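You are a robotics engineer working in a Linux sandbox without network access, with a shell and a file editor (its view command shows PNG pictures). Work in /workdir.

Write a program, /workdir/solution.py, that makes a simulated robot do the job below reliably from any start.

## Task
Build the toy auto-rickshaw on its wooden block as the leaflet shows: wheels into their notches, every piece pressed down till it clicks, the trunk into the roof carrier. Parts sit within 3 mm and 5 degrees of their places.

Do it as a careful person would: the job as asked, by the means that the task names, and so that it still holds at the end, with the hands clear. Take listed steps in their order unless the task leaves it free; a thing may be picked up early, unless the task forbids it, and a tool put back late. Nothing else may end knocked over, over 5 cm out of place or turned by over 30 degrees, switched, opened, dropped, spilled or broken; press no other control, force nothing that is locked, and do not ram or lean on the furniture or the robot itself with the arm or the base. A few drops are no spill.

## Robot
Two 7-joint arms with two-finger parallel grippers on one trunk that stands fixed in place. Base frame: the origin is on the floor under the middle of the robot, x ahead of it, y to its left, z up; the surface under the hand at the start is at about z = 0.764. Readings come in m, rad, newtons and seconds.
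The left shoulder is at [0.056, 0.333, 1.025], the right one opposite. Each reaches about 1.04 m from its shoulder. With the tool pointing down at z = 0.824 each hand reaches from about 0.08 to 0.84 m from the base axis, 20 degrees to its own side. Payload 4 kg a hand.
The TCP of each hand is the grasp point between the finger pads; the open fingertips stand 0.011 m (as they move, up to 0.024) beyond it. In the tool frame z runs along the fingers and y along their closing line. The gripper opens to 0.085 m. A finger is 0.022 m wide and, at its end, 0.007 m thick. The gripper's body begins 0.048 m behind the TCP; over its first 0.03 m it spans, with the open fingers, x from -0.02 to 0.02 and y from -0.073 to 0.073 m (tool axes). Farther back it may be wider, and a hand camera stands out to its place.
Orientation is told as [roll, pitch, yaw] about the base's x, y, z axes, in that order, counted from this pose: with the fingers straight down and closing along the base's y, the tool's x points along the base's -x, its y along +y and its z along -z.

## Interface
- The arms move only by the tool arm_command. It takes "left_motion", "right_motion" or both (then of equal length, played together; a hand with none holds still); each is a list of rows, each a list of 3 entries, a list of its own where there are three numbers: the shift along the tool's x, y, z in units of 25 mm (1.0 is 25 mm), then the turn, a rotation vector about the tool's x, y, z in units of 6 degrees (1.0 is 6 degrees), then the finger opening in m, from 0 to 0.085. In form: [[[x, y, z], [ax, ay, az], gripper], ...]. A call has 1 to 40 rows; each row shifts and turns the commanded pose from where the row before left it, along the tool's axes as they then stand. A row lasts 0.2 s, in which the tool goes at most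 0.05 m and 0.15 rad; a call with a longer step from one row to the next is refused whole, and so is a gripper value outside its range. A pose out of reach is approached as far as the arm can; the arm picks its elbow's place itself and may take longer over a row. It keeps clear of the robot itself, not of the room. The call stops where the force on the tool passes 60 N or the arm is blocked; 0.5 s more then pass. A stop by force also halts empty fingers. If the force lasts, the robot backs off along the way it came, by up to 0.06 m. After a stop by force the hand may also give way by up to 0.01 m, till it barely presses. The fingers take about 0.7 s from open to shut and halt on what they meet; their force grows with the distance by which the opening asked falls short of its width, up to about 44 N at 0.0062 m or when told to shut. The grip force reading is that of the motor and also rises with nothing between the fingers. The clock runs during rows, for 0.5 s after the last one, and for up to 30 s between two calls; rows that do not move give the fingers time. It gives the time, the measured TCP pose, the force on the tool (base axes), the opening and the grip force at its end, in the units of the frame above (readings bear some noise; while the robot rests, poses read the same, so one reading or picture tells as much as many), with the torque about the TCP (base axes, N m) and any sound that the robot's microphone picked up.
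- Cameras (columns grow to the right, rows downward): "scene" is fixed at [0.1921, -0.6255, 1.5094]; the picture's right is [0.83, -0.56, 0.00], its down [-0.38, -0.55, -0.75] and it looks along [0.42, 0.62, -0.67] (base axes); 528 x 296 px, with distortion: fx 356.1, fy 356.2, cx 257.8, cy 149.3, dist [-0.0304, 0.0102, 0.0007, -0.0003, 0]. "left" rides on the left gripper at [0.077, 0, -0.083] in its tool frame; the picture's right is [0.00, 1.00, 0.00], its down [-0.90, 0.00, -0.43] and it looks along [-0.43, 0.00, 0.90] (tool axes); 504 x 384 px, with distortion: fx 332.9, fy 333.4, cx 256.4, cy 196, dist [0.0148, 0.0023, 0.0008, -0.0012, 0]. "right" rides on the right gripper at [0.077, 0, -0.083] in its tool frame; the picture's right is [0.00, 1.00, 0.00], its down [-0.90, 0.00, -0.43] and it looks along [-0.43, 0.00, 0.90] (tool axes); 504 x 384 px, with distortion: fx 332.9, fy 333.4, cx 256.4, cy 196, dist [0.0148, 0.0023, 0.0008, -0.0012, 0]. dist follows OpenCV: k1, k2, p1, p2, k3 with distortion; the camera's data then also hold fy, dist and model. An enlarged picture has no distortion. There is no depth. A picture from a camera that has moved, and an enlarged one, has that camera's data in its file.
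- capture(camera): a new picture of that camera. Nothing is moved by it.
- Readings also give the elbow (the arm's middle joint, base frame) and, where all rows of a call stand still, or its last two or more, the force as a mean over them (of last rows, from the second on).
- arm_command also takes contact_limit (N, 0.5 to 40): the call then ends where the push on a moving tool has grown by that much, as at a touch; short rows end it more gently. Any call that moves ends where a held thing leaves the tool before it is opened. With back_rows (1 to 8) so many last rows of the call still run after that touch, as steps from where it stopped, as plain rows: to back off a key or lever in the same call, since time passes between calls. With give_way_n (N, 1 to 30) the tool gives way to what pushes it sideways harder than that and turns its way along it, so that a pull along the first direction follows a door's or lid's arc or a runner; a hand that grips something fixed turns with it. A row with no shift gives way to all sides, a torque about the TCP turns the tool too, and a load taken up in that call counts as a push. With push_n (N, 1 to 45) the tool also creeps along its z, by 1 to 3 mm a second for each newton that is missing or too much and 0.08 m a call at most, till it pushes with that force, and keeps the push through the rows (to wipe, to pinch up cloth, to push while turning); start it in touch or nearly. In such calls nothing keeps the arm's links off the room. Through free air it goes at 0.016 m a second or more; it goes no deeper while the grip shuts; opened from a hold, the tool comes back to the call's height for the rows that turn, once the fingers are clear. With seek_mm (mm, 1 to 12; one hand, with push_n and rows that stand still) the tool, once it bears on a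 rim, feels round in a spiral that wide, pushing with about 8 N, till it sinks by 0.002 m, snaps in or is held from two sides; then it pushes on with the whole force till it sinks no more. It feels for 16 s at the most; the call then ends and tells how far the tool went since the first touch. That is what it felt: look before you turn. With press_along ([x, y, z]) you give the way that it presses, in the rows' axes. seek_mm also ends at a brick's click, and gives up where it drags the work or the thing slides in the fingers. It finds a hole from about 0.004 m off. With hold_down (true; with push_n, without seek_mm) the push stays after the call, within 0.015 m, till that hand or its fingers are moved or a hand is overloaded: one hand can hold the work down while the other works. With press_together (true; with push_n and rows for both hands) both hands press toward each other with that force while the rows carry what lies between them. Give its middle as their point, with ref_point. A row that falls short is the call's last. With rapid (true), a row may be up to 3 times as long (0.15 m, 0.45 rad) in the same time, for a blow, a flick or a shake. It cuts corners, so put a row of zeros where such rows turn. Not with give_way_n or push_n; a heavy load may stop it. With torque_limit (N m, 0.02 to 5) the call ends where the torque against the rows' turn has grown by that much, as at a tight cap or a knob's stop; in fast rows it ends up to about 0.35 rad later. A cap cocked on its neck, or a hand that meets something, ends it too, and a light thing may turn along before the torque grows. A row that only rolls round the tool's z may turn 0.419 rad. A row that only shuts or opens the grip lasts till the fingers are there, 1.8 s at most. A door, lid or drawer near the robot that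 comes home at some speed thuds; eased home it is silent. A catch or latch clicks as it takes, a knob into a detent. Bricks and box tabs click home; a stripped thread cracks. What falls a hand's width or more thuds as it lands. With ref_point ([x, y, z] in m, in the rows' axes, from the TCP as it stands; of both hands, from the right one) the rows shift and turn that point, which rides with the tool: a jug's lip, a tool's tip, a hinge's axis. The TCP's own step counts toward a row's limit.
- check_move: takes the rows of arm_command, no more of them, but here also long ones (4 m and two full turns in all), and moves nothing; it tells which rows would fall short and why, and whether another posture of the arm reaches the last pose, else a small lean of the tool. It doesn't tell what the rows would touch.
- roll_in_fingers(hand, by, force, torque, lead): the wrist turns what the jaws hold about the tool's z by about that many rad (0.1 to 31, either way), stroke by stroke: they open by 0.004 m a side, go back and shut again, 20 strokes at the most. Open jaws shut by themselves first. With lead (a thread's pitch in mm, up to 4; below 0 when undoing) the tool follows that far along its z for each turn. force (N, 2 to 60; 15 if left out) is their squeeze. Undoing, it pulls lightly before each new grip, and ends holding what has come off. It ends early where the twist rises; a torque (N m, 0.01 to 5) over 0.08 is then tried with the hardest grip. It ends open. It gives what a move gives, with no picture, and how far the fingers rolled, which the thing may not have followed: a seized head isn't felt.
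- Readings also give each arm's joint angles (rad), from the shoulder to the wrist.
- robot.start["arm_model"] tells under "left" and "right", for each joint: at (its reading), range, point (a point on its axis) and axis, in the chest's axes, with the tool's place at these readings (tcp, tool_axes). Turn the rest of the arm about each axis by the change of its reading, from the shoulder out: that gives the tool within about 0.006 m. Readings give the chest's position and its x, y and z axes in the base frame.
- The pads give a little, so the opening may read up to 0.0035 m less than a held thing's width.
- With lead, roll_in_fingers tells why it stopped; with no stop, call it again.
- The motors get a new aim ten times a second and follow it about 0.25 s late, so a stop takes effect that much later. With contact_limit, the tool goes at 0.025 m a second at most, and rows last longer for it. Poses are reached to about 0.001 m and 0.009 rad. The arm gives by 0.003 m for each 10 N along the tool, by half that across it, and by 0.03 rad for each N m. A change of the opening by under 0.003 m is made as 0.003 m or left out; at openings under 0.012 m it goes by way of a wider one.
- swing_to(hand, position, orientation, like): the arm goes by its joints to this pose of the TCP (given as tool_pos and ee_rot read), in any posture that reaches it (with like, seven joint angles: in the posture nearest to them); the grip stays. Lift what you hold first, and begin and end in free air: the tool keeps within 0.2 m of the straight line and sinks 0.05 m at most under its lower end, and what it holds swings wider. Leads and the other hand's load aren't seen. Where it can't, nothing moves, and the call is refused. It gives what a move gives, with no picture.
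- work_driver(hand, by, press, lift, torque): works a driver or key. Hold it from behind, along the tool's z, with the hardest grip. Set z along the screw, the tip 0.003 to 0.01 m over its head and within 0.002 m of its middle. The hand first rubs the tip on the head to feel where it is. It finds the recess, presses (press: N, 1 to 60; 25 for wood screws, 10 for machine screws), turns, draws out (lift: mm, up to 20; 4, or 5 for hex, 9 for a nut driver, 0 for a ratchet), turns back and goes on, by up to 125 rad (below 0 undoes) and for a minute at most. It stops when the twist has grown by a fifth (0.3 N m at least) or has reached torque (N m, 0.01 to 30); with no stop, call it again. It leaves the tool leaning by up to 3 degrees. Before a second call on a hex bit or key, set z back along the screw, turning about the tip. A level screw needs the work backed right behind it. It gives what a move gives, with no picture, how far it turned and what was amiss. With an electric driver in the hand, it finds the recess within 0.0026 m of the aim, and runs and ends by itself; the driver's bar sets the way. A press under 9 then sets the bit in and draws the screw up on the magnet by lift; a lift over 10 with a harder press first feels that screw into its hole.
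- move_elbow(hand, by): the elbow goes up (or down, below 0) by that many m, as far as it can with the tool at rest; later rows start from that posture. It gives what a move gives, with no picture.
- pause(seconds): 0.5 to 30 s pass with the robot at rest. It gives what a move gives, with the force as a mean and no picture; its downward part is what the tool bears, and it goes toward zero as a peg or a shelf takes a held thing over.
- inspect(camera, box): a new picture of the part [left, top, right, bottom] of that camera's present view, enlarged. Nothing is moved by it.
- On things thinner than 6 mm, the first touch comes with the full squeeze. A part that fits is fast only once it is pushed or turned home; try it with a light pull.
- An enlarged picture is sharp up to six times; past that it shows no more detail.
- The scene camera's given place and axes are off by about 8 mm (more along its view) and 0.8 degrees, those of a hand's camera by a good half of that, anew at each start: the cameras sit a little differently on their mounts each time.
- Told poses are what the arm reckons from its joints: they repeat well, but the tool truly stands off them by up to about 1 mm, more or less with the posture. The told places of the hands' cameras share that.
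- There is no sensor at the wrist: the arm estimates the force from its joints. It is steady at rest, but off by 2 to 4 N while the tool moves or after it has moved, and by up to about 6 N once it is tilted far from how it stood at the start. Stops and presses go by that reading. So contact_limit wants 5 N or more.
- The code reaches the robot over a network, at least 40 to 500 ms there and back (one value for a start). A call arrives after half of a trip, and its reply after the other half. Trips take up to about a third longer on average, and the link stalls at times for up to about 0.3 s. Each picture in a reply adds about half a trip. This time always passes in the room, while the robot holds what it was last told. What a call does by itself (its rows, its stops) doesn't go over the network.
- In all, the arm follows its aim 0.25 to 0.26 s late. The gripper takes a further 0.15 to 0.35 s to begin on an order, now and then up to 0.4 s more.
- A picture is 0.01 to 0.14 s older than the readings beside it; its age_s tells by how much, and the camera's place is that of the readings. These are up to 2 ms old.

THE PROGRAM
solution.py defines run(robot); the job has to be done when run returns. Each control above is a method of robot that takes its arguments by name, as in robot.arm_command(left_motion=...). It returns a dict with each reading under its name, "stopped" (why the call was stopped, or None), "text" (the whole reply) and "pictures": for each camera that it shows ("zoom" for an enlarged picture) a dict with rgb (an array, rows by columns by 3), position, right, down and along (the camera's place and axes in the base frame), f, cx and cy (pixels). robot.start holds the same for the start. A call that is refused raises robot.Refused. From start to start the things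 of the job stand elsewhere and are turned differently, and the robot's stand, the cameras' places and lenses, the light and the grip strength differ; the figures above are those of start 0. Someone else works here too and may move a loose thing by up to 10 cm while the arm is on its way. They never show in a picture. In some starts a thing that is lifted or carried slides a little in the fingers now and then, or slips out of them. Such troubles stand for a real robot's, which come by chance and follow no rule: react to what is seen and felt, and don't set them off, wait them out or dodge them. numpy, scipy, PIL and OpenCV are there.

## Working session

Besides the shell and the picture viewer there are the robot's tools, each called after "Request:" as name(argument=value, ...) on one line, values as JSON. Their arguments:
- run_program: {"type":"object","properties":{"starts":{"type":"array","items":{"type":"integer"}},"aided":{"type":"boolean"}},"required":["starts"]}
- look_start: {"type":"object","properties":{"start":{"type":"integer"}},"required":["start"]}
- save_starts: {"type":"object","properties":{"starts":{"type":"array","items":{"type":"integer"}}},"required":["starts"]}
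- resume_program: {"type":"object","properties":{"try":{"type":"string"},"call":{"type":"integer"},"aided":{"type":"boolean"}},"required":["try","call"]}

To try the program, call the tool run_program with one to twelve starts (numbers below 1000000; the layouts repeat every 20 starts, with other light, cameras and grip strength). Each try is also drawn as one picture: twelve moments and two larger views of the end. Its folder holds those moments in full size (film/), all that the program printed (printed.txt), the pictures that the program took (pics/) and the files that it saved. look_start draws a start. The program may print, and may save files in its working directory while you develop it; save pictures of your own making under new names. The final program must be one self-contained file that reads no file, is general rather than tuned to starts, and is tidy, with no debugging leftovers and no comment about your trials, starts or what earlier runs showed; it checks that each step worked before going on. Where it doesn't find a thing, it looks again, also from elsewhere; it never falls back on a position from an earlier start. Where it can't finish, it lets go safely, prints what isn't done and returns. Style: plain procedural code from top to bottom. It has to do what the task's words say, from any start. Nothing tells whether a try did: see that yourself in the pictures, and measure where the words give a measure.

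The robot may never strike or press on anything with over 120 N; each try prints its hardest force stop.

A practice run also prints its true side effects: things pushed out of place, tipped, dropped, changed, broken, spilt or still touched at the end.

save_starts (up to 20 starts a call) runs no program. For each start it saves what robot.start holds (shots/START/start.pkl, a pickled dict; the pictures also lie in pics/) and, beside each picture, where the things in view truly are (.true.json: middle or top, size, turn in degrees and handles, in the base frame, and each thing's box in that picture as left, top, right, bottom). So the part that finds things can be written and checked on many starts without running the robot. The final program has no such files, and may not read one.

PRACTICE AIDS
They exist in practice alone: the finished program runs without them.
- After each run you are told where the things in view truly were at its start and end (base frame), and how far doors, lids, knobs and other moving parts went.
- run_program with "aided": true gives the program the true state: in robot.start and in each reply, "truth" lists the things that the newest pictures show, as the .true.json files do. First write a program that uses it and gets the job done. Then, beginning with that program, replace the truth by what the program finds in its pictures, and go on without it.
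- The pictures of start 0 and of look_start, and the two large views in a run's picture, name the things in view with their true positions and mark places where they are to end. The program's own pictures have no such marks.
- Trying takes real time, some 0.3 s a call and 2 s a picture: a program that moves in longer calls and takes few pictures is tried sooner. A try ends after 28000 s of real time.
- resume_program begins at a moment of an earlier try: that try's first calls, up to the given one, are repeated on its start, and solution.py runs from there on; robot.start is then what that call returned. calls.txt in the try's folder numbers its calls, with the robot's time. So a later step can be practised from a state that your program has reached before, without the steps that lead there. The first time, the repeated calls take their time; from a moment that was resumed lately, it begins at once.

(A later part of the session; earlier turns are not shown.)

```bash
cd /workdir && cat src/j_survey.py src/f_world.py src/h_cal.py
```

```text
# ---------------------------------------------------------------- looking the table over

def slanted(azimuth, tilt):
    """The direction that points down, leaning by the tilt toward the azimuth (degrees)."""
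    return about(EZ, azimuth) @ about(EY, -tilt) @ -EZ


def levelled(T):
    return rigid(about(EZ, np.degrees(np.arctan2(T[1, 0] - T[0, 1], T[0, 0] + T[1, 1]))), T[:3, 3])


def stiffness_of(shift, lift, tilt, spin):
    """Ties a fit to its start, by how far it may be off: sideways and in height (mm), in tilt and spin (degrees)."""
    return np.diag(1 / np.r_[np.array([shift, shift, lift]) * MM, np.radians([tilt, tilt, spin])] ** 2) * 8


def find_frame(job):
    """Looks for the frame from one place after another."""
    for x, y in ((0.55, 0), (0.55, -0.25), (0.55, 0.25), (0.72, 0), (0.4, 0), (0.55, -0.45), (0.55, 0.45)):
        hand, centre = "left" if y > 0 else "right", np.array([x, y, job["table"] + 0.033])
        if go_to_viewpoint(job, hand, centre, -EZ, 0.44):
            view = take_picture(job, hand)
            poses, merit = scan(job, frame_model, view, centre, about(EZ, np.arange(0, 360, 3)), 3 * MM, 55)
            if merit.max() > 0.22:
                job["poses"]["frame"] = job["poses"]["board"] = poses[merit.argmax()]
                return True
    return False


def survey(job, hand):
    """Pictures from above of this hand's half of the board and of the table round it."""
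    board, views = job["poses"]["board"], []
    side = np.sign(board[1, 0]) * SIDE[hand]
    for x, y in ((120, -30), (120, 190), (360, 190), (360, -30)):
        target = carry(board, np.array([side * x, y, TABLE_TOP]) * MM)
        outward = np.degrees(np.arctan2(*(target - shoulder(hand))[1::-1]))
        if any(go_to_viewpoint(job, hand, target, slanted(outward, tilt), 0.40) for tilt in (0, 15, 30)):
            views.append(take_picture(job, hand))
    return views


def frame_pictures(job, hand):
    """Close pictures of the frame from five sides."""
    frame, views = job["poses"]["frame"], []
    outward = np.degrees(np.arctan2(*(frame[:3, 3] - shoulder(hand))[1::-1]))
    for azimuth, tilt in ((0, 0), (75, 35), (0, 42), (-75, 35), (180, 18)):
        if go_to_viewpoint(job, hand, frame[:3, 3], slanted(outward + azimuth, tilt), 0.27):
            views.append(take_picture(job, hand, carry(frame, job["shapes"]["frame"]["hull"]), 0.02))
    return views


def leaflet_picture(job, hand):
    board = job["poses"]["board"]
    target, behind = carry(board, np.array([0, 300, 30]) * MM), np.degrees(np.arctan2(board[1, 1], board[0, 1]))
    reached = any(go_to_viewpoint(job, hand, target, slanted(behind - 30 * SIDE[hand], tilt), 0.5)
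                  for tilt in (35, 45, 25))
    return [take_picture(job, hand)] if reached else []


def find_leaflet(job, views):
    """Finds the leaflet that stands behind the board, so that the hands keep off it.

    Its plane is the one on which the views show the same print; its edges then tell where it stands in that plane."""
    shape, board = job["shapes"]["leaflet"], job["poses"]["board"]
    sheet = np.array([(x, y, 0) for x in range(-180, 181, 9) for y in range(20, 250, 9)]) * MM
    planes = [board @ offset(0, y, TABLE_TOP) @ rigid(about(EZ, yaw) @ about(EX, 60))
              for y in range(210, 380, 2) for yaw in range(-15, 16)]
    details = []
    for view in views:
        grey = view["image"][..., 0]
        detail = np.tanh(8 * (cv2.GaussianBlur(grey, (0, 0), 1.5) - cv2.GaussianBlur(grey, (0, 0), 6))) * view["free"]
        details.append(np.pad(detail[1:-1, 1:-1], 1))

    def likeness(T):
        prints = [sample(detail, project(view, carry(T, sheet))[0]) for view, detail in zip(views, details)]
        return (np.sum(prints, 0) ** 2 - np.sum(np.square(prints), 0)).sum()

    plane = max(planes, key=likeness)
    T = max((plane @ offset(x, 0, 0) for x in range(-160, 161, 4)), key=lambda T: judge(job, "leaflet", T, views))
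    T = refine_pose(shape, T, views, (), (4, 3, 3, 2), stiffness_of(5, 1, 0.3, 1))
    if judge(job, "leaflet", T, views) > 0.15:
        job["poses"]["leaflet"] = T


def get_bearings(job):
    """Finds the frame, calibrates the cameras on it and surveys the table; tells whether that worked."""
    for hand in HANDS:
        job[hand]["mount"] = job[hand]["told_mount"]
    park(job, "left")
    if not find_frame(job):
        return False
    job["poses"].update({name: job["poses"]["board"] @ entry["pocket"] for name, entry in KIT.items()})
    close, wide, ahead = [], [], []
    for hand in ("right", "left"):
        close += frame_pictures(job, hand)
        ahead += leaflet_picture(job, hand)
        wide += survey(job, hand)
        match_told_poses(job[hand])
    for view in close + wide + ahead:
        place_view(job[view["hand"]], view)
    if not calibrate(job, close, wide + ahead):
        return False
    frame = job["poses"]["frame"] = levelled(job["poses"]["frame"])
    board = refine_pose(job["shapes"]["board"], frame, wide, known_things(job, ["board"]), (6, 5, 4, 3, 2, 2),
                        stiffness_of(0.5, 0.05, 0.01, 2))
    job["poses"]["board"], job["table"] = levelled(board), board[2, 3] + TABLE_TOP * MM
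    job["poses"].update({name: job["poses"]["board"] @ entry["pocket"] for name, entry in KIT.items()})
    for hand in HANDS:
        learn_cast(job, hand, [view for view in close if view["hand"] == hand])
        learn_backdrop(job, hand, [view for view in wide if view["hand"] == hand])
    find_leaflet(job, ahead)
    job["survey"] = wide + ahead
    for name in KIT:
        T = refine_pose(job["shapes"][name], job["poses"][name], wide, known_things(job, [name]), (3, 2, 1.5, 1),
                        stiffness_of(2, 0.3, 0.2, 1))
        if judge(job, name, T, wide) > 0.33:
            job["poses"][name] = T
        else:
            del job["poses"][name]
    return True


def nearer_hands(place):
    return sorted(HANDS, key=lambda hand: np.linalg.norm(place - shoulder(hand)))


def close_pictures(job, hand, name, centre, count=3):
    """Enlarged pictures of the room round the centre, from sides that lie well apart and have a free view."""
    radius, things = job["shapes"][name]["reach"] + 0.012, known_things(job, [name])
    points = centre + sphere_points(40) * radius * [0.5, 0.5, 0.1]
    distance = 0.2 + radius
    sights = np.array([-EZ] + [slanted(azimuth, tilt) for azimuth in range(0, 360, 30) for tilt in (25, 45)])
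    merit = []
    for sight in sights:
        strain = viewpoints(job, hand, centre, sight, distance)[2]
        eye = rigid(rotation(turn_between(EZ, sight)), centre - sight * distance)
        free = in_sight(dict(job[hand]["lens"], T=eye), points, things).mean()
        merit.append(2 * free - 0.3 * strain.min() if len(strain) else -np.inf)
    merit, views, apart = np.array(merit), [], np.full(len(sights), 1.0)
    while len(views) < count and merit.max() > 0.6:
        k = (merit + apart).argmax()
        merit[k] = -np.inf
        if go_to_viewpoint(job, hand, centre, sights[k], distance):
            views.append(take_picture(job, hand, centre + sphere_points(40) * radius, 0))
            apart = np.minimum(apart, np.linalg.norm(sights - sights[k], axis=1))
    return views


def study(job, name, centre):
    """Looks closely at a place where the piece may lie; if it does, notes its pose."""
    for hand in nearer_hands(centre):
        set_opening(job, hand, WIDEST)
        views = close_pictures(job, hand, name, centre)
        if len(views) > 1:
            score, T = fit_anywise(job, name, centre, views, 10)
            if score > 0.38:
                job["poses"][name] = T
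            return score > 0.38
    return False


def locate(job, name, views, centres=None):
    """Searches the views for the piece, by its colours or at the given centres, and checks the likeliest places."""
    job["poses"].pop(name, None)
    guesses = []
    for centre in colour_spots(job, name, views)[:4] if centres is None else centres:
        if showing := views_of(job, name, centre, views):
            guesses.append(fit_anywise(job, name, centre, showing, 4))
            if guesses[-1][0] > 0.55:
                break
    guesses.sort(key=score_of, reverse=True)
    return any(study(job, name, carry(T, job["shapes"][name]["middle"])) for score, T in guesses[:3] if score > 0.25)


def landing(job, name, point):
    """Where the piece's middle would come to rest if it fell straight down from the point."""
    reach = job["shapes"][name]["reach"]
    tops = np.vstack([carry(T, shape["skin"]["p"]) for shape, T in known_things(job, [name])])
    under = (np.linalg.norm(tops[:, :2] - point[:2], axis=1) < 0.3 * reach) & (tops[:, 2] < point[2])
    return np.r_[point[:2], min(point[2], tops[under, 2].max(initial=job["table"]) + 0.5 * reach)]


def search_vehicle(job, name, near):
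    """Looks for a piece that has fallen onto or into the vehicle, beginning near a point."""
    frame, step = job["poses"]["frame"], max(20, 0.7 * job["shapes"][name]["reach"] / MM)
    hand, views = nearer_hands(frame[:3, 3])[0], []
    set_opening(job, hand, WIDEST)
    for azimuth, tilt in ((0, 0), (0, 40), (90, 30), (-90, 30), (180, 20)):
        if go_to_viewpoint(job, hand, frame[:3, 3] + EZ * 0.04, slanted(azimuth, tilt), 0.32):
            views.append(take_picture(job, hand))
    grid = np.array(list(itertools.product(np.arange(-125, 125, step), np.arange(-50, 70, step), (60, 160)))) * MM
    centres = np.unique(np.round([landing(job, name, point) for point in carry(frame, grid)], 3), axis=0)
    return locate(job, name, views, centres[np.argsort(np.linalg.norm(centres - near, axis=1))])


def look_around(job, centre):
    """Wide pictures from three sides of the place where a piece was last seen."""
    hand, views = nearer_hands(centre)[0], []
    target = np.r_[centre[:2], job["table"]]
    outward = np.degrees(np.arctan2(*(target - shoulder(hand))[1::-1]))
    set_opening(job, hand, WIDEST)
    for azimuth, tilt in ((-60, 25), (0, 12), (60, 25), (0, 35)):
        if len(views) < 3 and go_to_viewpoint(job, hand, target, slanted(outward + azimuth, tilt), 0.36):
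            views.append(take_picture(job, hand))
    return views


def recheck(job, views):
    """Forgets the loose pieces that the views should show but don't, for a falling piece may have knocked them away."""
    for name in [name for name in KIT if name in job["poses"] and name not in job["fitted"]]:
        shape, T, others = job["shapes"][name], job["poses"][name], known_things(job, [name])
        skins = [visible_skin(shape, carry(inverse(T), view["T"][:3, 3]), 60)[0] for view in views]
        showing = [view for view, skin in zip(views, skins) if in_sight(view, carry(T, skin), others).mean() > 0.7]
        found = refine_pose(shape, T, showing, others, (3, 2, 1.5, 1), stiffness_of(2, 0.3, 0.2, 1))
        if showing and judge(job, name, found, showing) < 0.3:
            forget(job, name, T)


def search(job, name):
    """Looks for a lost piece under where it was last seen, round there, all over the table and on the vehicle."""
    last = landing(job, name, job["last_seen"].get(name, (job["poses"]["board"] @ KIT[name]["pocket"])[:3, 3]))
    views = look_around(job, last)
    recheck(job, views)
    if study(job, name, last) or locate(job, name, views):
        return True
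    views = []
    for hand in HANDS:
        set_opening(job, hand, WIDEST)
        views += survey(job, hand) + leaflet_picture(job, hand)
    recheck(job, views)
    return locate(job, name, views) or search_vehicle(job, name, last)


def recover(job, name):
    """Searches for the piece and for the others that turn out to have moved; tells whether the piece was found."""
    known = list(job["poses"])
    for _ in range(2):
        if name not in job["poses"]:
            search(job, name)
        for other in [other for other in known if other not in job["poses"]]:
            known.remove(other)
            search(job, other)
    return name in job["poses"]
# ---------------------------------------------------------------- what is known about the room

def table_model():
    return [box(4000, 4000, (-100, 0), "wood")], []


@functools.cache
def keep_out_zones():
    """Room beside and behind the board (in its axes) where other household things may stand."""
    zones = [box(2000, (480, 900), (TABLE_TOP, 260), "wood"),
             *pair(lambda s: box((s * 520, s * 1000), (160, 480), (TABLE_TOP, 130), "wood")),
             *pair(lambda s: box((s * 660, s * 1000), (-100, 160), (TABLE_TOP, 150), "wood"))]
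    return [build_shape([zone], pitch=2000.0) for zone in zones]


def start_job(robot):
    job = dict(robot=robot, table=0.764, poses={}, fitted=[], clicked=False, survey=[], last_seen={},
               shapes={name: shape_of(entry["model"]) for name, entry in KIT.items()})
    job["shapes"].update(frame=shape_of(frame_model), board=shape_of(board_model, 4.0),
                         leaflet=shape_of(leaflet_model, 6.0))
    job["shapes"]["vehicle"] = job["shapes"]["frame"]
    job.update({hand: dict(opening=WIDEST, holds=None, stays=True, shunned=[]) for hand in HANDS})
    take_reading(job, robot.start)
    for hand in HANDS:
        arm, picture = job[hand], robot.start["pictures"][hand]
        arm["lens"] = dict(f=picture["f"], c=np.array([picture["cx"], picture["cy"]]),
                           size=np.array(picture["rgb"].shape[1::-1]))
        arm["pairs"] = [(arm["reading"], camera_pose(picture))]
        match_told_poses(arm)
        arm["mount"] = arm["told_mount"]
    return job


def fast_pieces(job):
    return tuple(name for name in job["fitted"] if KIT[name]["clicks"])


def known_things(job, without=()):
    """The (shape, pose) of all that is known to stand about; "vehicle" names the frame with what is fast on it."""
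    without = [*without, "frame", *fast_pieces(job)] if "vehicle" in without else without
    return [(job["shapes"][name], T) for name, T in job["poses"].items() if name not in without]


def hand_things(job, hand):
    """The hand where it stands and the piece in it."""
    arm = job[hand]
    load = [(job["shapes"][arm["holds"]], arm["tool"] @ arm["grip"])] if arm["holds"] else []
    return [(shape, arm["tool"]) for shape in hand_shapes(arm["width"])] + load


def obstacles(job, without=()):
    zones = [(zone, job["poses"]["board"]) for zone in keep_out_zones()] if job["poses"] else []
    return [(shape_of(table_model, 2000.0), rigid(p=EZ * job["table"])), *zones, *known_things(job, without)]


def forget(job, name, T):
    """Notes that the piece, last seen at this pose, has to be looked for."""
    job["poses"].pop(name, None)
    job["last_seen"][name] = carry(T, job["shapes"][name]["middle"])


def shift_board(job, frame):
    """Notes a new pose of the frame. The board is loose, and all that stands on it has gone along."""
    change, board = levelled(frame @ inverse(job["poses"]["frame"])), inverse(job["poses"]["board"])
    low, high = job["shapes"]["board"]["bounds"][:, :2]
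    for name, T in job["poses"].items():
        place = (board @ T)[:2, 3]
        if (low < place).all() and (place < high).all():
            job["poses"][name] = change @ T
# ---------------------------------------------------------------- calibrating the hand cameras

def edge_agreement(shape, T, view, blockers):
    """The share of the shape's visible edges that the picture bears out, and their number."""
    edges = edges_in_view(shape, T, view, blockers, 300)
    if len(edges["p"]) < 8:
        return 0.0, 0
    _, _, gap, strength, scale = measure_edges(edges, T, view, 2 * MM)
    hit = strength * np.exp(-0.5 * (gap / np.maximum(0.5 * MM, 0.8 / scale)) ** 2)
    return hit.sum() / np.where(edges["soft"], 0.15, 1.0).sum(), len(hit)


def solve_mounts(job, marks):
    """Sets the frame's pose and the cameras' mounts so that each mark falls where its camera saw it.

    A mark is (hand, tool pose, points of the frame, the same in the camera);
    with no tool pose the points are the hand's own."""
    start = job["poses"]["frame"]

    def unpack(x):
        changes = [rigid(rotation(y[3:]), y[:3]) for y in x.reshape(3, 6)]
        return start @ changes[2], {hand: job[hand]["told_mount"] @ change for hand, change in zip(HANDS, changes)}

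    def misses(x):
        frame, mounts = unpack(x)
        result = [x[:12] / np.tile(np.repeat([0.006, 0.01], 3), 2)]
        for hand, tool, points, seen in marks:
            q = carry(inverse(mounts[hand]) if tool is None else inverse(tool @ mounts[hand]) @ frame, points)
            result.append((q[:, :2] * seen[:, 2:] / q[:, 2:] - seen[:, :2]).ravel() / MM)
        return np.concatenate(result)

    fit = least_squares(misses, np.zeros(18), loss="soft_l1", f_scale=0.5, x_scale=MM)
    job["poses"]["frame"], mounts = unpack(fit.x)
    for hand in HANDS:
        job[hand]["mount"] = mounts[hand]
    return np.quantile(np.abs(fit.fun[12:]), 0.9)


def frame_in_view(job, view, slack):
    """How well and at which pose the view shows the frame, which may seem off by the slack (mm) in any direction."""
    frame, T = job["shapes"]["frame"], job["poses"]["frame"]
    block, middle = [(job["shapes"]["board"], T)], carry(T, frame["middle"])
    sight, turns = unit(middle - view["T"][:3, 3]), about(EZ, np.arange(-4, 5)) @ T[:3, :3]
    fits = []
    for depth in np.arange(-slack, slack + 1, 6):
        centre = middle + sight * depth * MM
        poses, merit = scan(job, frame_model, view, centre, turns, 1.5 * MM, slack) if slack else ([T], [1])
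        found = refine_pose(frame, poses[np.argmax(merit)], [view], block, (3, 2, 1.5, 1, 1, 1))
        fits.append((edge_agreement(frame, found, view, block)[0], found))
    return max(fits, key=score_of)


def calibrate(job, close, wide):
    """Finds how the cameras truly sit from pictures of the frame and of the open fingers; tells whether all agree."""
    frame, pads = job["shapes"]["frame"], shape_of(open_pads_model, 1.5)
    for round_, slack in enumerate((18, 6, 6, 0, 0)):
        block, marks = [(job["shapes"]["board"], job["poses"]["frame"])], []
        for view in close + wide * (round_ > 1):
            if len(edges_in_view(frame, job["poses"]["frame"], view, block)["p"]) < 250:
                continue
            score, T = frame_in_view(job, view, slack)
            if score > 0.45:
                points = edges_in_view(frame, T, view, [], 60)["p"]
                tool = steady_tool(job[view["hand"]], view["told"])
                marks.append((view["hand"], tool, points, carry(inverse(view["T"]) @ T, points)))
        enough = all(sum(mark[0] == hand for mark in marks) >= 3 for hand in HANDS)
        for hand in HANDS if round_ > 2 else ():
            views = [dict(view, T=job[hand]["mount"], blockers=[]) for view in wide if view["hand"] == hand]
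            T = refine_pose(pads, np.eye(4), views, (), (3, 2, 1.5, 1, 0.7, 0.5), np.diag([0, 0, 0, 1e12, 1e12, 1e12]))
            if views and edge_agreement(pads, T, views[0], [])[0] > 0.4:
                points = edges_in_view(pads, T, views[0], [])["p"]
                marks += [(hand, None, points, carry(inverse(views[0]["T"]) @ T, points))] * 3
        if not marks:
            return False
        miss = solve_mounts(job, marks)
        for view in close + wide:
            place_view(job[view["hand"]], view)
    return enough and miss < 1
```

```bash
cd /workdir && cat src/l_work.py src/l_sight.py src/m_run.py
```

```text
# ---------------------------------------------------------------- handling a piece

LOW_HOVER, BLOCK_END = 0.012, 0.062
HOPS = [*np.zeros((2, 3)), *about(EZ, [0, 180, 60, 240, 120, 300]) @ EX * 0.0017,
        *about(EZ, np.arange(30, 360, 60)) @ EX * 0.003]


def lower(job, hand, depth, force, stride=1.5 * MM):
    """Lowers the tool slowly by the depth or till it meets the force."""
    move(job, hand, [shifted(job[hand]["tool"], -EZ * depth)], stride, rest=2, contact_limit=force)


def ease_off(job, hand, free):
    """Raises the tool till it bears about as little as it did in free air."""
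    for _ in range(5):
        push = job[hand]["force"][2] - free
        if push > 5:
            move(job, hand, [shifted(job[hand]["tool"], EZ * (push - 2) / 2.2 * MM)], 4 * MM, rest=2)


def push_down(job, hand, free, force, lowest):
    """Pushes down step by step till a click is heard, the tool bears the force, sinks to the lowest height or skids."""
    arm, start = job[hand], job[hand]["tool"]
    for _ in range(14):
        missing, skid = force - (arm["force"][2] - free), np.linalg.norm((arm["tool"] - start)[:2, 3])
        if job["clicked"] or missing < 3 or arm["tool"][2, 3] < lowest or skid > 0.003:
            break
        move(job, hand, [shifted(arm["tool"], -EZ * min(4, missing / 2) * MM)], 1.5 * MM, rest=2)
    ease_off(job, hand, free)


def let_go(job, hand, opening):
    arm = job[hand]
    set_opening(job, hand, opening)
    arm["holds"], arm["stays"] = None, False
    move(job, hand, [arm["tool"] @ offset(0, 0, -STAND_OFF)], 0.012, rest=2)


def pick_up(job, name, plan):
    """Takes the piece, from where it lies or from the other hand, and lifts it; tells whether the hand holds it."""
    hand, arm, planned, giver = plan["hand"], job[plan["hand"]], job["poses"][name], giver_of(job)
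    set_opening(job, hand, plan["come"])
    if not travel(job, hand, planned @ plan["lean"] @ plan["grasp"] @ offset(0, 0, -STAND_OFF), rest=2):
        return False
    if not track(job, hand, name):
        return False
    T = job["poses"][name]
    goal = T @ plan["lean"] @ plan["grasp"]
    gap = hand_clearance(goal, plan["come"], obstacles(job, [name]), MM)
    if distance_between(T, planned) > 0.012 or gap < 0.3 * MM:
        return False
    move(job, hand, [goal @ offset(0, 0, 10 - STAND_OFF), goal], 0.005, rest=2, contact_limit=10)
    arm["held_width"] = plan["width"]
    miss = inverse(arm["tool"]) @ goal
    if np.linalg.norm(miss[:3, 3]) < 0.003:
        set_opening(job, hand, 0)
    forget(job, name, T)
    if arm["opening"] or not still_held(arm):
        let_go(job, hand, plan["come"])
        return False
    arm["holds"] = name
    arm["grip"] = rigid(rotation(rotation_vector(miss[:3, :3]) * EY), miss[:3, 3] * [1, 0, 1]) @ inverse(plan["grasp"])
    if giver:
        let_go(job, giver, min(WIDEST, job[giver]["width"] + 10))
    else:
        move(job, hand, [shifted(arm["tool"], EZ * 0.018)], 0.005, rest=1)
    return True


def shove(job, name):
    """Pushes a piece that no hand can take a little way with shut fingers; it then has to be looked at anew.

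    Where that can't be done either, the piece may have been mistaken, and its search begins afresh."""
    plan = plan_shove(job, name)
    if plan:
        hand, first, last = plan
        set_opening(job, hand, 0)
        if travel(job, hand, shifted(first, EZ * 0.04), rest=2):
            if come_down(job, hand, first, 0):
                move(job, hand, [last], 0.004, rest=2, contact_limit=8)
            tool = shifted(job[hand]["tool"], 0.15 * (first - last)[:3, 3])
            move(job, hand, [tool, shifted(tool, EZ * 0.04)], 0.01, rest=1)
    forget(job, name, job["poses"][name] if plan else job["poses"]["board"] @ KIT[name]["pocket"])


def bring_over(job, hand, end):
    """Carries the held piece to a height over its end pose where it is clear of everything."""
    arm, things = job[hand], obstacles(job)
    load = job["shapes"][arm["holds"]], arm["grip"]
    tools = [shifted(end @ inverse(arm["grip"]), EZ * height) for height in np.arange(0.025, 0.13, 0.01)]
    tools = [tool for tool, strain in zip(tools, postures(hand, tools)[1]) if strain < np.inf]
    if not tools:
        return False
    goal = max(tools, key=lambda tool: hand_clearance(tool, arm["width"], things, 0.012, load))
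    return travel(job, hand, goal, rest=2)


def come_down(job, hand, goal, height):
    """Lines the tool up over the goal, then lowers it to the height over it; tells whether the way was free."""
    level = rigid(goal[:3, :3], np.r_[goal[:2, 3], max(job[hand]["tool"][2, 3], goal[2, 3] + height)])
    move(job, hand, [level, shifted(goal, EZ * height)], 0.005, rest=2, contact_limit=8)
    return job[hand]["tool"][2, 3] < goal[2, 3] + height + 0.004


def hold_out(job, name, plan):
    """Holds the piece where the other hand can take it; tells whether it got there."""
    arm = job[plan["hand"]]
    arm["stays"] = travel(job, plan["hand"], plan["end"] @ inverse(arm["grip"]), rest=2)
    return arm["stays"]


def set_down(job, name, plan):
    """Stands the held piece on the board; tells whether it got there."""
    hand, arm = plan["hand"], job[plan["hand"]]
    if not bring_over(job, hand, plan["end"]):
        return False
    check_grip(job, hand)
    goal, free = plan["end"] @ inverse(arm["grip"]), arm["force"][2]
    come_down(job, hand, goal, 0.005)
    lower(job, hand, arm["tool"][2, 3] - goal[2, 3] + 0.002, 5, 0.7 * MM)
    ease_off(job, hand, free)
    job["poses"][name] = shifted(plan["end"], (arm["tool"][:3, 3] - goal[:3, 3]) * [1, 1, 0])
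    let_go(job, hand, plan["go"])
    return True


def nearly_home(job, name, T):
    """Whether the piece at this pose is in its notch or tray, or has its peg in the socket."""
    home = job["poses"]["frame"] @ KIT[name]["place"]
    x, y, z = T[:3, 3] - home[:3, 3]
    if KIT[name]["clicks"]:
        return np.hypot(x, y) < 0.003 and z < KIT[name]["caught"] and alike(name, T, home) < 9
    return np.linalg.norm([x, y, z]) < 0.0024 and alike(name, T, home) < (9 if KIT[name]["twins"] is ROLLING else 4)


def line_up(job, hand, home, hop):
    """Brings the held piece just over its place, as the cameras now show both; gives the tool's pose there or None."""
    arm = job[hand]
    if not still_held(arm) or not check_grip(job, hand):
        return None
    goal = shifted(job["poses"]["frame"] @ home @ inverse(arm["grip"]), hop)
    roomy = hand_clearance(goal, arm["width"], obstacles(job), MM) > -2 * MM - np.linalg.norm(hop)
    return goal if roomy and come_down(job, hand, goal, LOW_HOVER) else None


def feel_down(job, hand, name, goal):
    """Lowers the held piece into its place; tells whether it sank in.

    A peg that gets past the rim is pushed as hard as the grip allows, unless that could tip the vehicle."""
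    arm, entry = job[hand], KIT[name]
    free, lever = arm["force"][2], np.linalg.norm((goal @ arm["grip"] - goal)[:2, 3])
    if entry["clicks"]:
        lower(job, hand, arm["tool"][2, 3] - goal[2, 3] - 0.003, 10)
        firm = entry["place"][0, 3] < BLOCK_END and arm["tool"][2, 3] < goal[2, 3] + entry["caught"]
        push_down(job, hand, free, min(38, 0.6 / lever) if firm else 5, goal[2, 3] - 0.002)
    else:
        lower(job, hand, arm["tool"][2, 3] - goal[2, 3] + 0.002, 5)
        ease_off(job, hand, free)
    return arm["tool"][2, 3] < goal[2, 3] + entry["caught"]


def insert(job, name, plan):
    """Puts the held piece into its place and lets go; tells whether it went in.

    Where it lands on the rim, it is lifted, looked at again and tried a little to the sides."""
    hand, arm = plan["hand"], job[plan["hand"]]
    home = inverse(job["poses"]["frame"]) @ plan["end"]
    for k, hop in enumerate(HOPS):
        if k % 3 == 0 and (not bring_over(job, hand, job["poses"]["frame"] @ home)
                           or line_up(job, hand, home, hop) is None):
            return False
        goal = line_up(job, hand, home, hop)
        if goal is None:
            return False
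        sunk = feel_down(job, hand, name, goal)
        if job["clicked"] or (sunk and check_grip(job, hand) and nearly_home(job, name, arm["tool"] @ arm["grip"])):
            job["poses"][name] = job["poses"]["frame"] @ home
            let_go(job, hand, plan["go"])
            return True
        lift = max(0.005, goal[2, 3] + LOW_HOVER - arm["tool"][2, 3])
        move(job, hand, [shifted(arm["tool"], EZ * lift)], 0.005, rest=2)
    return False


def over_socket(name, points):
    """Which points, in the piece's axes, lie over a socket that a fingertip could slip into."""
    rims = np.reshape(KIT[name]["model"]()[1], (-1, 4, 4, 3))[:, :, 0, :2]
    low, high = rims.min(1), rims.max(1)
    return ((points[..., None, :2] > low) & (points[..., None, :2] < high) & (high - low > 8 * MM)).all(-1).any(-1)


def press_poses(job, name, hands, room):
    """The hand and the tool pose that put shut fingertips on the piece's top, as near over its peg as there is room."""
    shape, T = job["shapes"][name], job["poses"][name]
    top = shape["skin"]["p"][shape["skin"]["n"][:, 2] > 0.95]
    top = top[~hidden(shape, EZ * 2.0, top)]
    top = top[np.argsort(np.linalg.norm(top[:, :2], axis=1))[:400:4]]
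    turns = about(EZ, np.arange(0, 360, 30)) @ levelled(T)[:3, :3] @ POINTING_DOWN
    tools = np.array([rigid(R, point + EZ * fingertip(0) * MM) for point in carry(T, top) for R in turns])
    lever = np.repeat(np.linalg.norm(top[:, :2], axis=1), len(turns))
    tips = np.array([(x, y, fingertip(0)) for x in (-7, 7) for y in (-2.5, 2.5)]) * MM
    unsure = over_socket(name, np.array([carry(inverse(T) @ tool, tips) for tool in tools])).sum(1)
    bounds = np.ravel([lever / 0.004 + unsure + reach_cost(job, hand, tools, 0 * lever) + room(tools)
                       for hand in hands])
    others = obstacles(job, [name])

    def tightness(k):
        tool = tools[k % len(tools)]
        gap = min(hand_clearance(shifted(tool, EZ * up), 0, others, 4 * MM) for up in (-0.003, 0.01))
        tips_first = gap > MM and hand_clearance(shifted(tool, EZ * 3 * MM), 0, [(shape, T)], 3 * MM) > 2 * MM
        return 3 * MM / gap if tips_first else np.inf

    k, _ = cheapest(bounds, tightness)
    return (None, None) if k is None else (hands[k // len(tools)], tools[k % len(tools)])


def touch_top(job, name, hands=HANDS, room=lambda tools: 0):
    """Brings shut fingertips down on the piece; gives the hand and the force that it bore in free air."""
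    hand, goal = press_poses(job, name, hands, room)
    if hand is None:
        return None, 0
    set_opening(job, hand, 0)
    if not travel(job, hand, shifted(goal, EZ * 0.03), rest=2):
        return None, 0
    come_down(job, hand, goal, 0.006)
    free = job[hand]["force"][2]
    lower(job, hand, 0.011, 8)
    return hand, free


def press_home(job, name):
    """Presses the piece, whose peg is in its socket, down with shut fingers; gives the hand that did.

    Where the piece lies far beyond the block, the other hand holds the vehicle's rear down meanwhile."""
    forward, holder, hands, room = job["poses"]["frame"][:3, 0], None, HANDS, lambda tools: 0
    if KIT[name]["place"][0, 3] > BLOCK_END + 0.015:
        rear = "left" if forward[1] < 0 else "right"
        holder, _ = touch_top(job, "passenger seat", [rear], lambda tools: 3 + 3 * tools[:, :3, 0] @ forward)
    if holder:
        move(job, holder, [], rest=3, push_n=12, hold_down=True)
        job[holder]["stays"] = True
        hands, room = [OTHER[holder]], lambda tools: 3 - 3 * tools[:, :3, 0] @ forward
    hand, free = touch_top(job, name, hands, room)
    if hand:
        push_down(job, hand, free, 56, job[hand]["tool"][2, 3] - 0.006)
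    for used in filter(None, (hand, holder)):
        move(job, used, [shifted(job[used]["tool"], EZ * 0.045)], 0.01, rest=2)
        job[used]["stays"] = False
    if hand and holder:
        park(job, holder)
    return hand


def put_aside(job, hand):
    """Frees the hand: a piece that it still holds is lowered onto a free part of the board."""
    arm, name = job[hand], job[hand]["holds"]
    shape, T = job["shapes"][name], arm["tool"] @ arm["grip"]
    job["poses"].pop(name, None)
    if arm["width"] > 0.8:
        bottom = carry(T, shape["hull"])[:, 2].min()
        base = np.r_[carry(T, shape["middle"])[:2], bottom]
        for spot in free_spots(job, name, min(shape["reach"], 0.04)):
            if bring_over(job, hand, shifted(T, spot - base)):
                lower(job, hand, 0.13, 6, 3 * MM)
                break
    forget(job, name, arm["tool"] @ arm["grip"])
    let_go(job, hand, min(WIDEST, max(arm["width"], arm["held_width"]) + 12))


def make_fast(job, hand, name):
    """Checks the piece that was let go at its place and presses it till it clicks; tells whether it is home."""
    home = inverse(job["poses"]["frame"]) @ job["poses"][name]
    seated = job["clicked"]
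    for presses_left in (2, 1, 0):
        if seated or hand is None:
            break
        if not inspect_piece(job, hand, name) or not nearly_home(job, name, job["poses"][name]):
            break
        if not KIT[name]["clicks"]:
            return True
        if presses_left:
            hand = press_home(job, name)
            seated = job["clicked"]
        else:
            seated = distance_between(job["poses"][name], job["poses"]["frame"] @ home) < MM
    if seated:
        job["poses"][name] = job["poses"]["frame"] @ home
    else:
        forget(job, name, job["poses"][name])
    return seated


def carry_out(job, name, plan):
    """Makes the planned move; tells whether the piece is home. Tool poses at which it fails are shunned."""
    hand, start = plan["hand"], job["poses"][name] @ plan["lean"]
    job["clicked"] = False
    if not pick_up(job, name, plan):
        job[hand]["shunned"].append(start @ plan["grasp"])
    elif not dict(place=insert, stop=set_down, handover=hold_out)[plan["kind"]](job, name, plan):
        if still_held(job[hand]):
            job[hand]["shunned"].append(plan["end"] @ plan["grasp"])
        put_aside(job, hand)
    elif plan["kind"] == "place":
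        return make_fast(job, hand, name)
    return False


def fit_piece(job, name):
    """Brings the piece to its place, finding it anew as often as it gets away; tells whether it sits there."""
    for hand in HANDS:
        job[hand]["shunned"] = []
    for _ in range(14):
        if giver := giver_of(job):
            park(job, OTHER[giver])
            job["poses"].pop(name, None)
            if not still_held(job[giver]) or not check_grip(job, giver):
                put_aside(job, giver)
                continue
            job["poses"][name] = job[giver]["tool"] @ job[giver]["grip"]
        elif not recover(job, name):
            return False
        plan = plan_move(job, name)
        if plan is None and giver:
            put_aside(job, giver)
        elif plan is None:
            shove(job, name)
        elif carry_out(job, name, plan):
            job["fitted"].append(name)
            job["shapes"]["vehicle"] = vehicle_shape(fast_pieces(job))
            return True
    return False
# ---------------------------------------------------------------- following the work by sight

def step_grid(first, second, axis, reach, pitch=1.2 * MM, count=10):
    """Small steps along two directions and about an axis, as rows of shift and turn."""
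    k = np.array(list(itertools.product(range(-count, count + 1), repeat=3)))
    return np.c_[k[:, :2] @ np.array([first, second]) * pitch, k[:, 2:] * axis * min(1.25 * pitch / reach, 35 * pitch)]


def likeliest_step(job, name, T, views, steps, pivot, pitch):
    """The pose, of those that the steps about the pivot lead to, whose edges and colours the views bear out best."""
    shape, blockers = job["shapes"][name], known_things(job, [name])
    turns = rotation(steps[:, 3:]).swapaxes(1, 2)
    merit = -0.002 * np.linalg.norm(steps * np.repeat([1, shape["reach"]], 3), axis=1) / pitch

    def pixels_of(view, points):
        return project(view, (carry(T, points) - pivot) @ turns + (pivot + steps[:, None, :3]))[0]

    for view in views:
        edges = edges_in_view(shape, T, view, blockers, 140)
        if len(edges["p"]) < 10:
            continue
        scale = min(1, project(view, pivot)[1] / view["f"] / (0.6 * pitch))
        image, valid = (cv2.resize(view[key], None, None, scale, scale, cv2.INTER_AREA) for key in ("image", "free"))
        maps = edge_maps(dict(image=image, valid=valid))
        pixels = pixels_of(view, edges["p"])
        dx, dy = (pixels_of(view, edges["p"] + edges["along"] * MM) - pixels).T
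        x, y = np.clip(np.round((pixels + 0.5) * scale - 0.5), 0, np.array(maps.shape[:0:-1]) - 1).astype(int).T
        layers = np.round(np.arctan2(dx, -dy) / np.pi * EDGE_BINS).astype(int) % EDGE_BINS
        merit += np.average(maps[layers, y, x], 0, np.where(edges["soft"], 0.15, 1.0))
        eye = carry(inverse(T), view["T"][:3, 3])
        probes, paints, signs = colour_probes(shape, eye, visible_edges(shape, eye), 50)
        seen = in_sight(view, carry(T, probes), blockers)
        if seen.any():
            pixels = pixels_of(view, probes[seen])
            evidence = colour_evidence(job, view, pixels, paints[seen]) * sample(view["free"], pixels)
            merit += 0.5 * evidence @ signs[seen] / len(signs)
    return nudged(T, steps[merit.argmax()], pivot)


def follow(job, name, T, views, freedom, pivot, stiffness, pitch=1.2 * MM, count=10):
    """Fits a thing that may have slid along two directions and turned about an axis; gives the score and the pose.

    The farther it would have gone, the more clearly the pictures have to speak for that."""
    shape, blockers = job["shapes"][name], known_things(job, [name])
    leap = likeliest_step(job, name, T, views, step_grid(*freedom, shape["reach"], pitch, count), pivot, pitch)
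    windows = 2.5 * pitch / MM, 2, 1.5, 1, 1, 0.7
    near, far = (refine_pose(shape, start, views, blockers, windows, stiffness) for start in (T, leap))
    stayed, went = ((judge(job, name, U, views), U) for U in (near, far))
    way = np.linalg.norm(carry(far, shape["hull"]) - carry(near, shape["hull"]), axis=1).mean()
    return went if score_of(went) > score_of(stayed) + min(0.14, 0.025 * way / MM) else stayed


def borne_out(score, expected, found):
    """Whether a fit is to be trusted; a lower score will do where the thing is found just where it was expected."""
    return score > (0.22 if distance_between(expected, found) < 0.0025 else 0.4)


def picture_of(job, hand, name, T):
    return take_picture(job, hand, carry(T, job["shapes"][name]["hull"]), 0.016)


def track(job, hand, name):
    """Corrects the pose of a resting piece by a picture from close by; tells whether the piece is still there."""
    T = job["poses"][name]
    views, middle = [picture_of(job, hand, name, T)], carry(T, job["shapes"][name]["middle"])
    score, found = follow(job, name, T, views, np.eye(3), middle, stiffness_of(3, 0.2, 1, 5))
    if borne_out(score, T, found):
        job["poses"][name] = found
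    else:
        forget(job, name, T)
    return name in job["poses"]


def see_vehicle(job, hand, view, freedom, stiffness):
    """The vehicle's pose as the view shows it past the piece in the working hand, or None."""
    T = job["poses"]["frame"]
    load = [(dict(shape, shrink=-2 * MM), U) for shape, U in hand_things(job, hand)[2:]]
    view = dict(view, blockers=view["blockers"] + load)
    view["free"] = cv2.erode(1 - silhouette(view, view["blockers"]), np.ones((5, 5)))
    score, found = follow(job, "vehicle", T, [view], freedom, T[:3, 3], stiffness, count=7)
    return found if borne_out(score, T, found) else None


def both_views(job, hand, name, T):
    """Pictures of a piece near the pose T from the working hand and from the other, which watches from its lookout.

    The vehicle is set to where the working hand's camera finds it, and the other camera is shifted to agree with that.
    So the small errors of both arms drop out."""
    frame = job["poses"]["frame"]
    own, other = (picture_of(job, camera, "vehicle", frame) for camera in (hand, OTHER[hand]))
    views = [picture_of(job, hand, name, T)]
    found = see_vehicle(job, hand, own, np.eye(3), stiffness_of(2, 0.02, 0.01, 0.3))
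    if found is not None:
        shift_board(job, levelled(shifted(found, EZ * (frame[2, 3] - found[2, 3]))))
    found = see_vehicle(job, hand, other, other["T"][:3, :3].T * [[1], [1], [0]], stiffness_of(0.7, 0.7, 0.01, 0.02))
    if found is not None:
        view = picture_of(job, OTHER[hand], name, T)
        views.append(dict(view, T=job["poses"]["frame"] @ inverse(found) @ view["T"]))
    return views


def share_in_sight(job, name, T, view):
    edges = visible_edges(job["shapes"][name], carry(inverse(T), view["T"][:3, 3]))
    return in_sight(view, carry(T, edges["p"]), known_things(job, [name])).mean()


def check_grip(job, hand):
    """Sees how the piece sits in the fingers, where it may have slid and turned; tells whether it could be made out.

    A piece that is mostly hidden is looked for farther off only if nothing speaks for its having stayed."""
    arm, name = job[hand], job[hand]["holds"]
    views = both_views(job, hand, name, arm["tool"] @ arm["grip"])
    T, R = arm["tool"] @ arm["grip"], np.kron(np.eye(2), arm["tool"][:3, :3])
    stiffness = R @ np.diag(8 / np.r_[np.full(3, MM), np.radians([0.7, 1.5, 0.7])] ** 2) @ R.T
    plain = np.mean([share_in_sight(job, name, T, view) for view in views]) > 0.45
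    freedom, fits = arm["tool"][:3, [0, 2, 1]].T, []
    for pitch, count in ((1.2 * MM, 10 if plain else 1), (3 * MM, 12)):
        if not fits or fits[0][0] < (0.4 if plain else 0.22):
            fits.append(follow(job, name, T, views, freedom, arm["tool"][:3, 3], stiffness, pitch, count))
    score, found = max(fits, key=score_of)
    if borne_out(score, T, found):
        arm["grip"] = inverse(arm["tool"]) @ found
    return borne_out(score, T, found)


def inspect_piece(job, hand, name):
    """Corrects the pose of a piece that was let go in the vehicle; tells whether it could be made out there."""
    views = both_views(job, hand, name, job["poses"][name])
    T = job["poses"][name]
    score, found = follow(job, name, T, views, T[:3, [0, 2, 1]].T, T[:3, 3], stiffness_of(2, 3, 3, 3), count=7)
    if score > 0.3:
        job["poses"][name] = found
    return score > 0.3
# ---------------------------------------------------------------- the job

STEPS = [("rear axle", "front wheel"), ("floor", "mudguard"), ("driver seat", "passenger seat", "headlamp"),
         ("handlebar",), ("rear shell", "cowl"), ("windscreen",), ("right door", "left door"), ("canopy",),
         ("roof carrier", "trunk")]


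def build(job):
    if not any(get_bearings(job) for _ in range(3)):
        return
    for name in KIT:
        if name not in job["poses"]:
            locate(job, name, job["survey"])
    for name in itertools.chain(*STEPS):
        if not fit_piece(job, name):
            return


def run(robot):
    job = start_job(robot)
    build(job)
    if giver := giver_of(job):
        put_aside(job, giver)
    for hand in HANDS:
        park(job, hand)
    missing = [name for name in KIT if name not in job["fitted"]]
    print("Not fitted: " + ", ".join(missing) if missing else "The rickshaw is built.")
```

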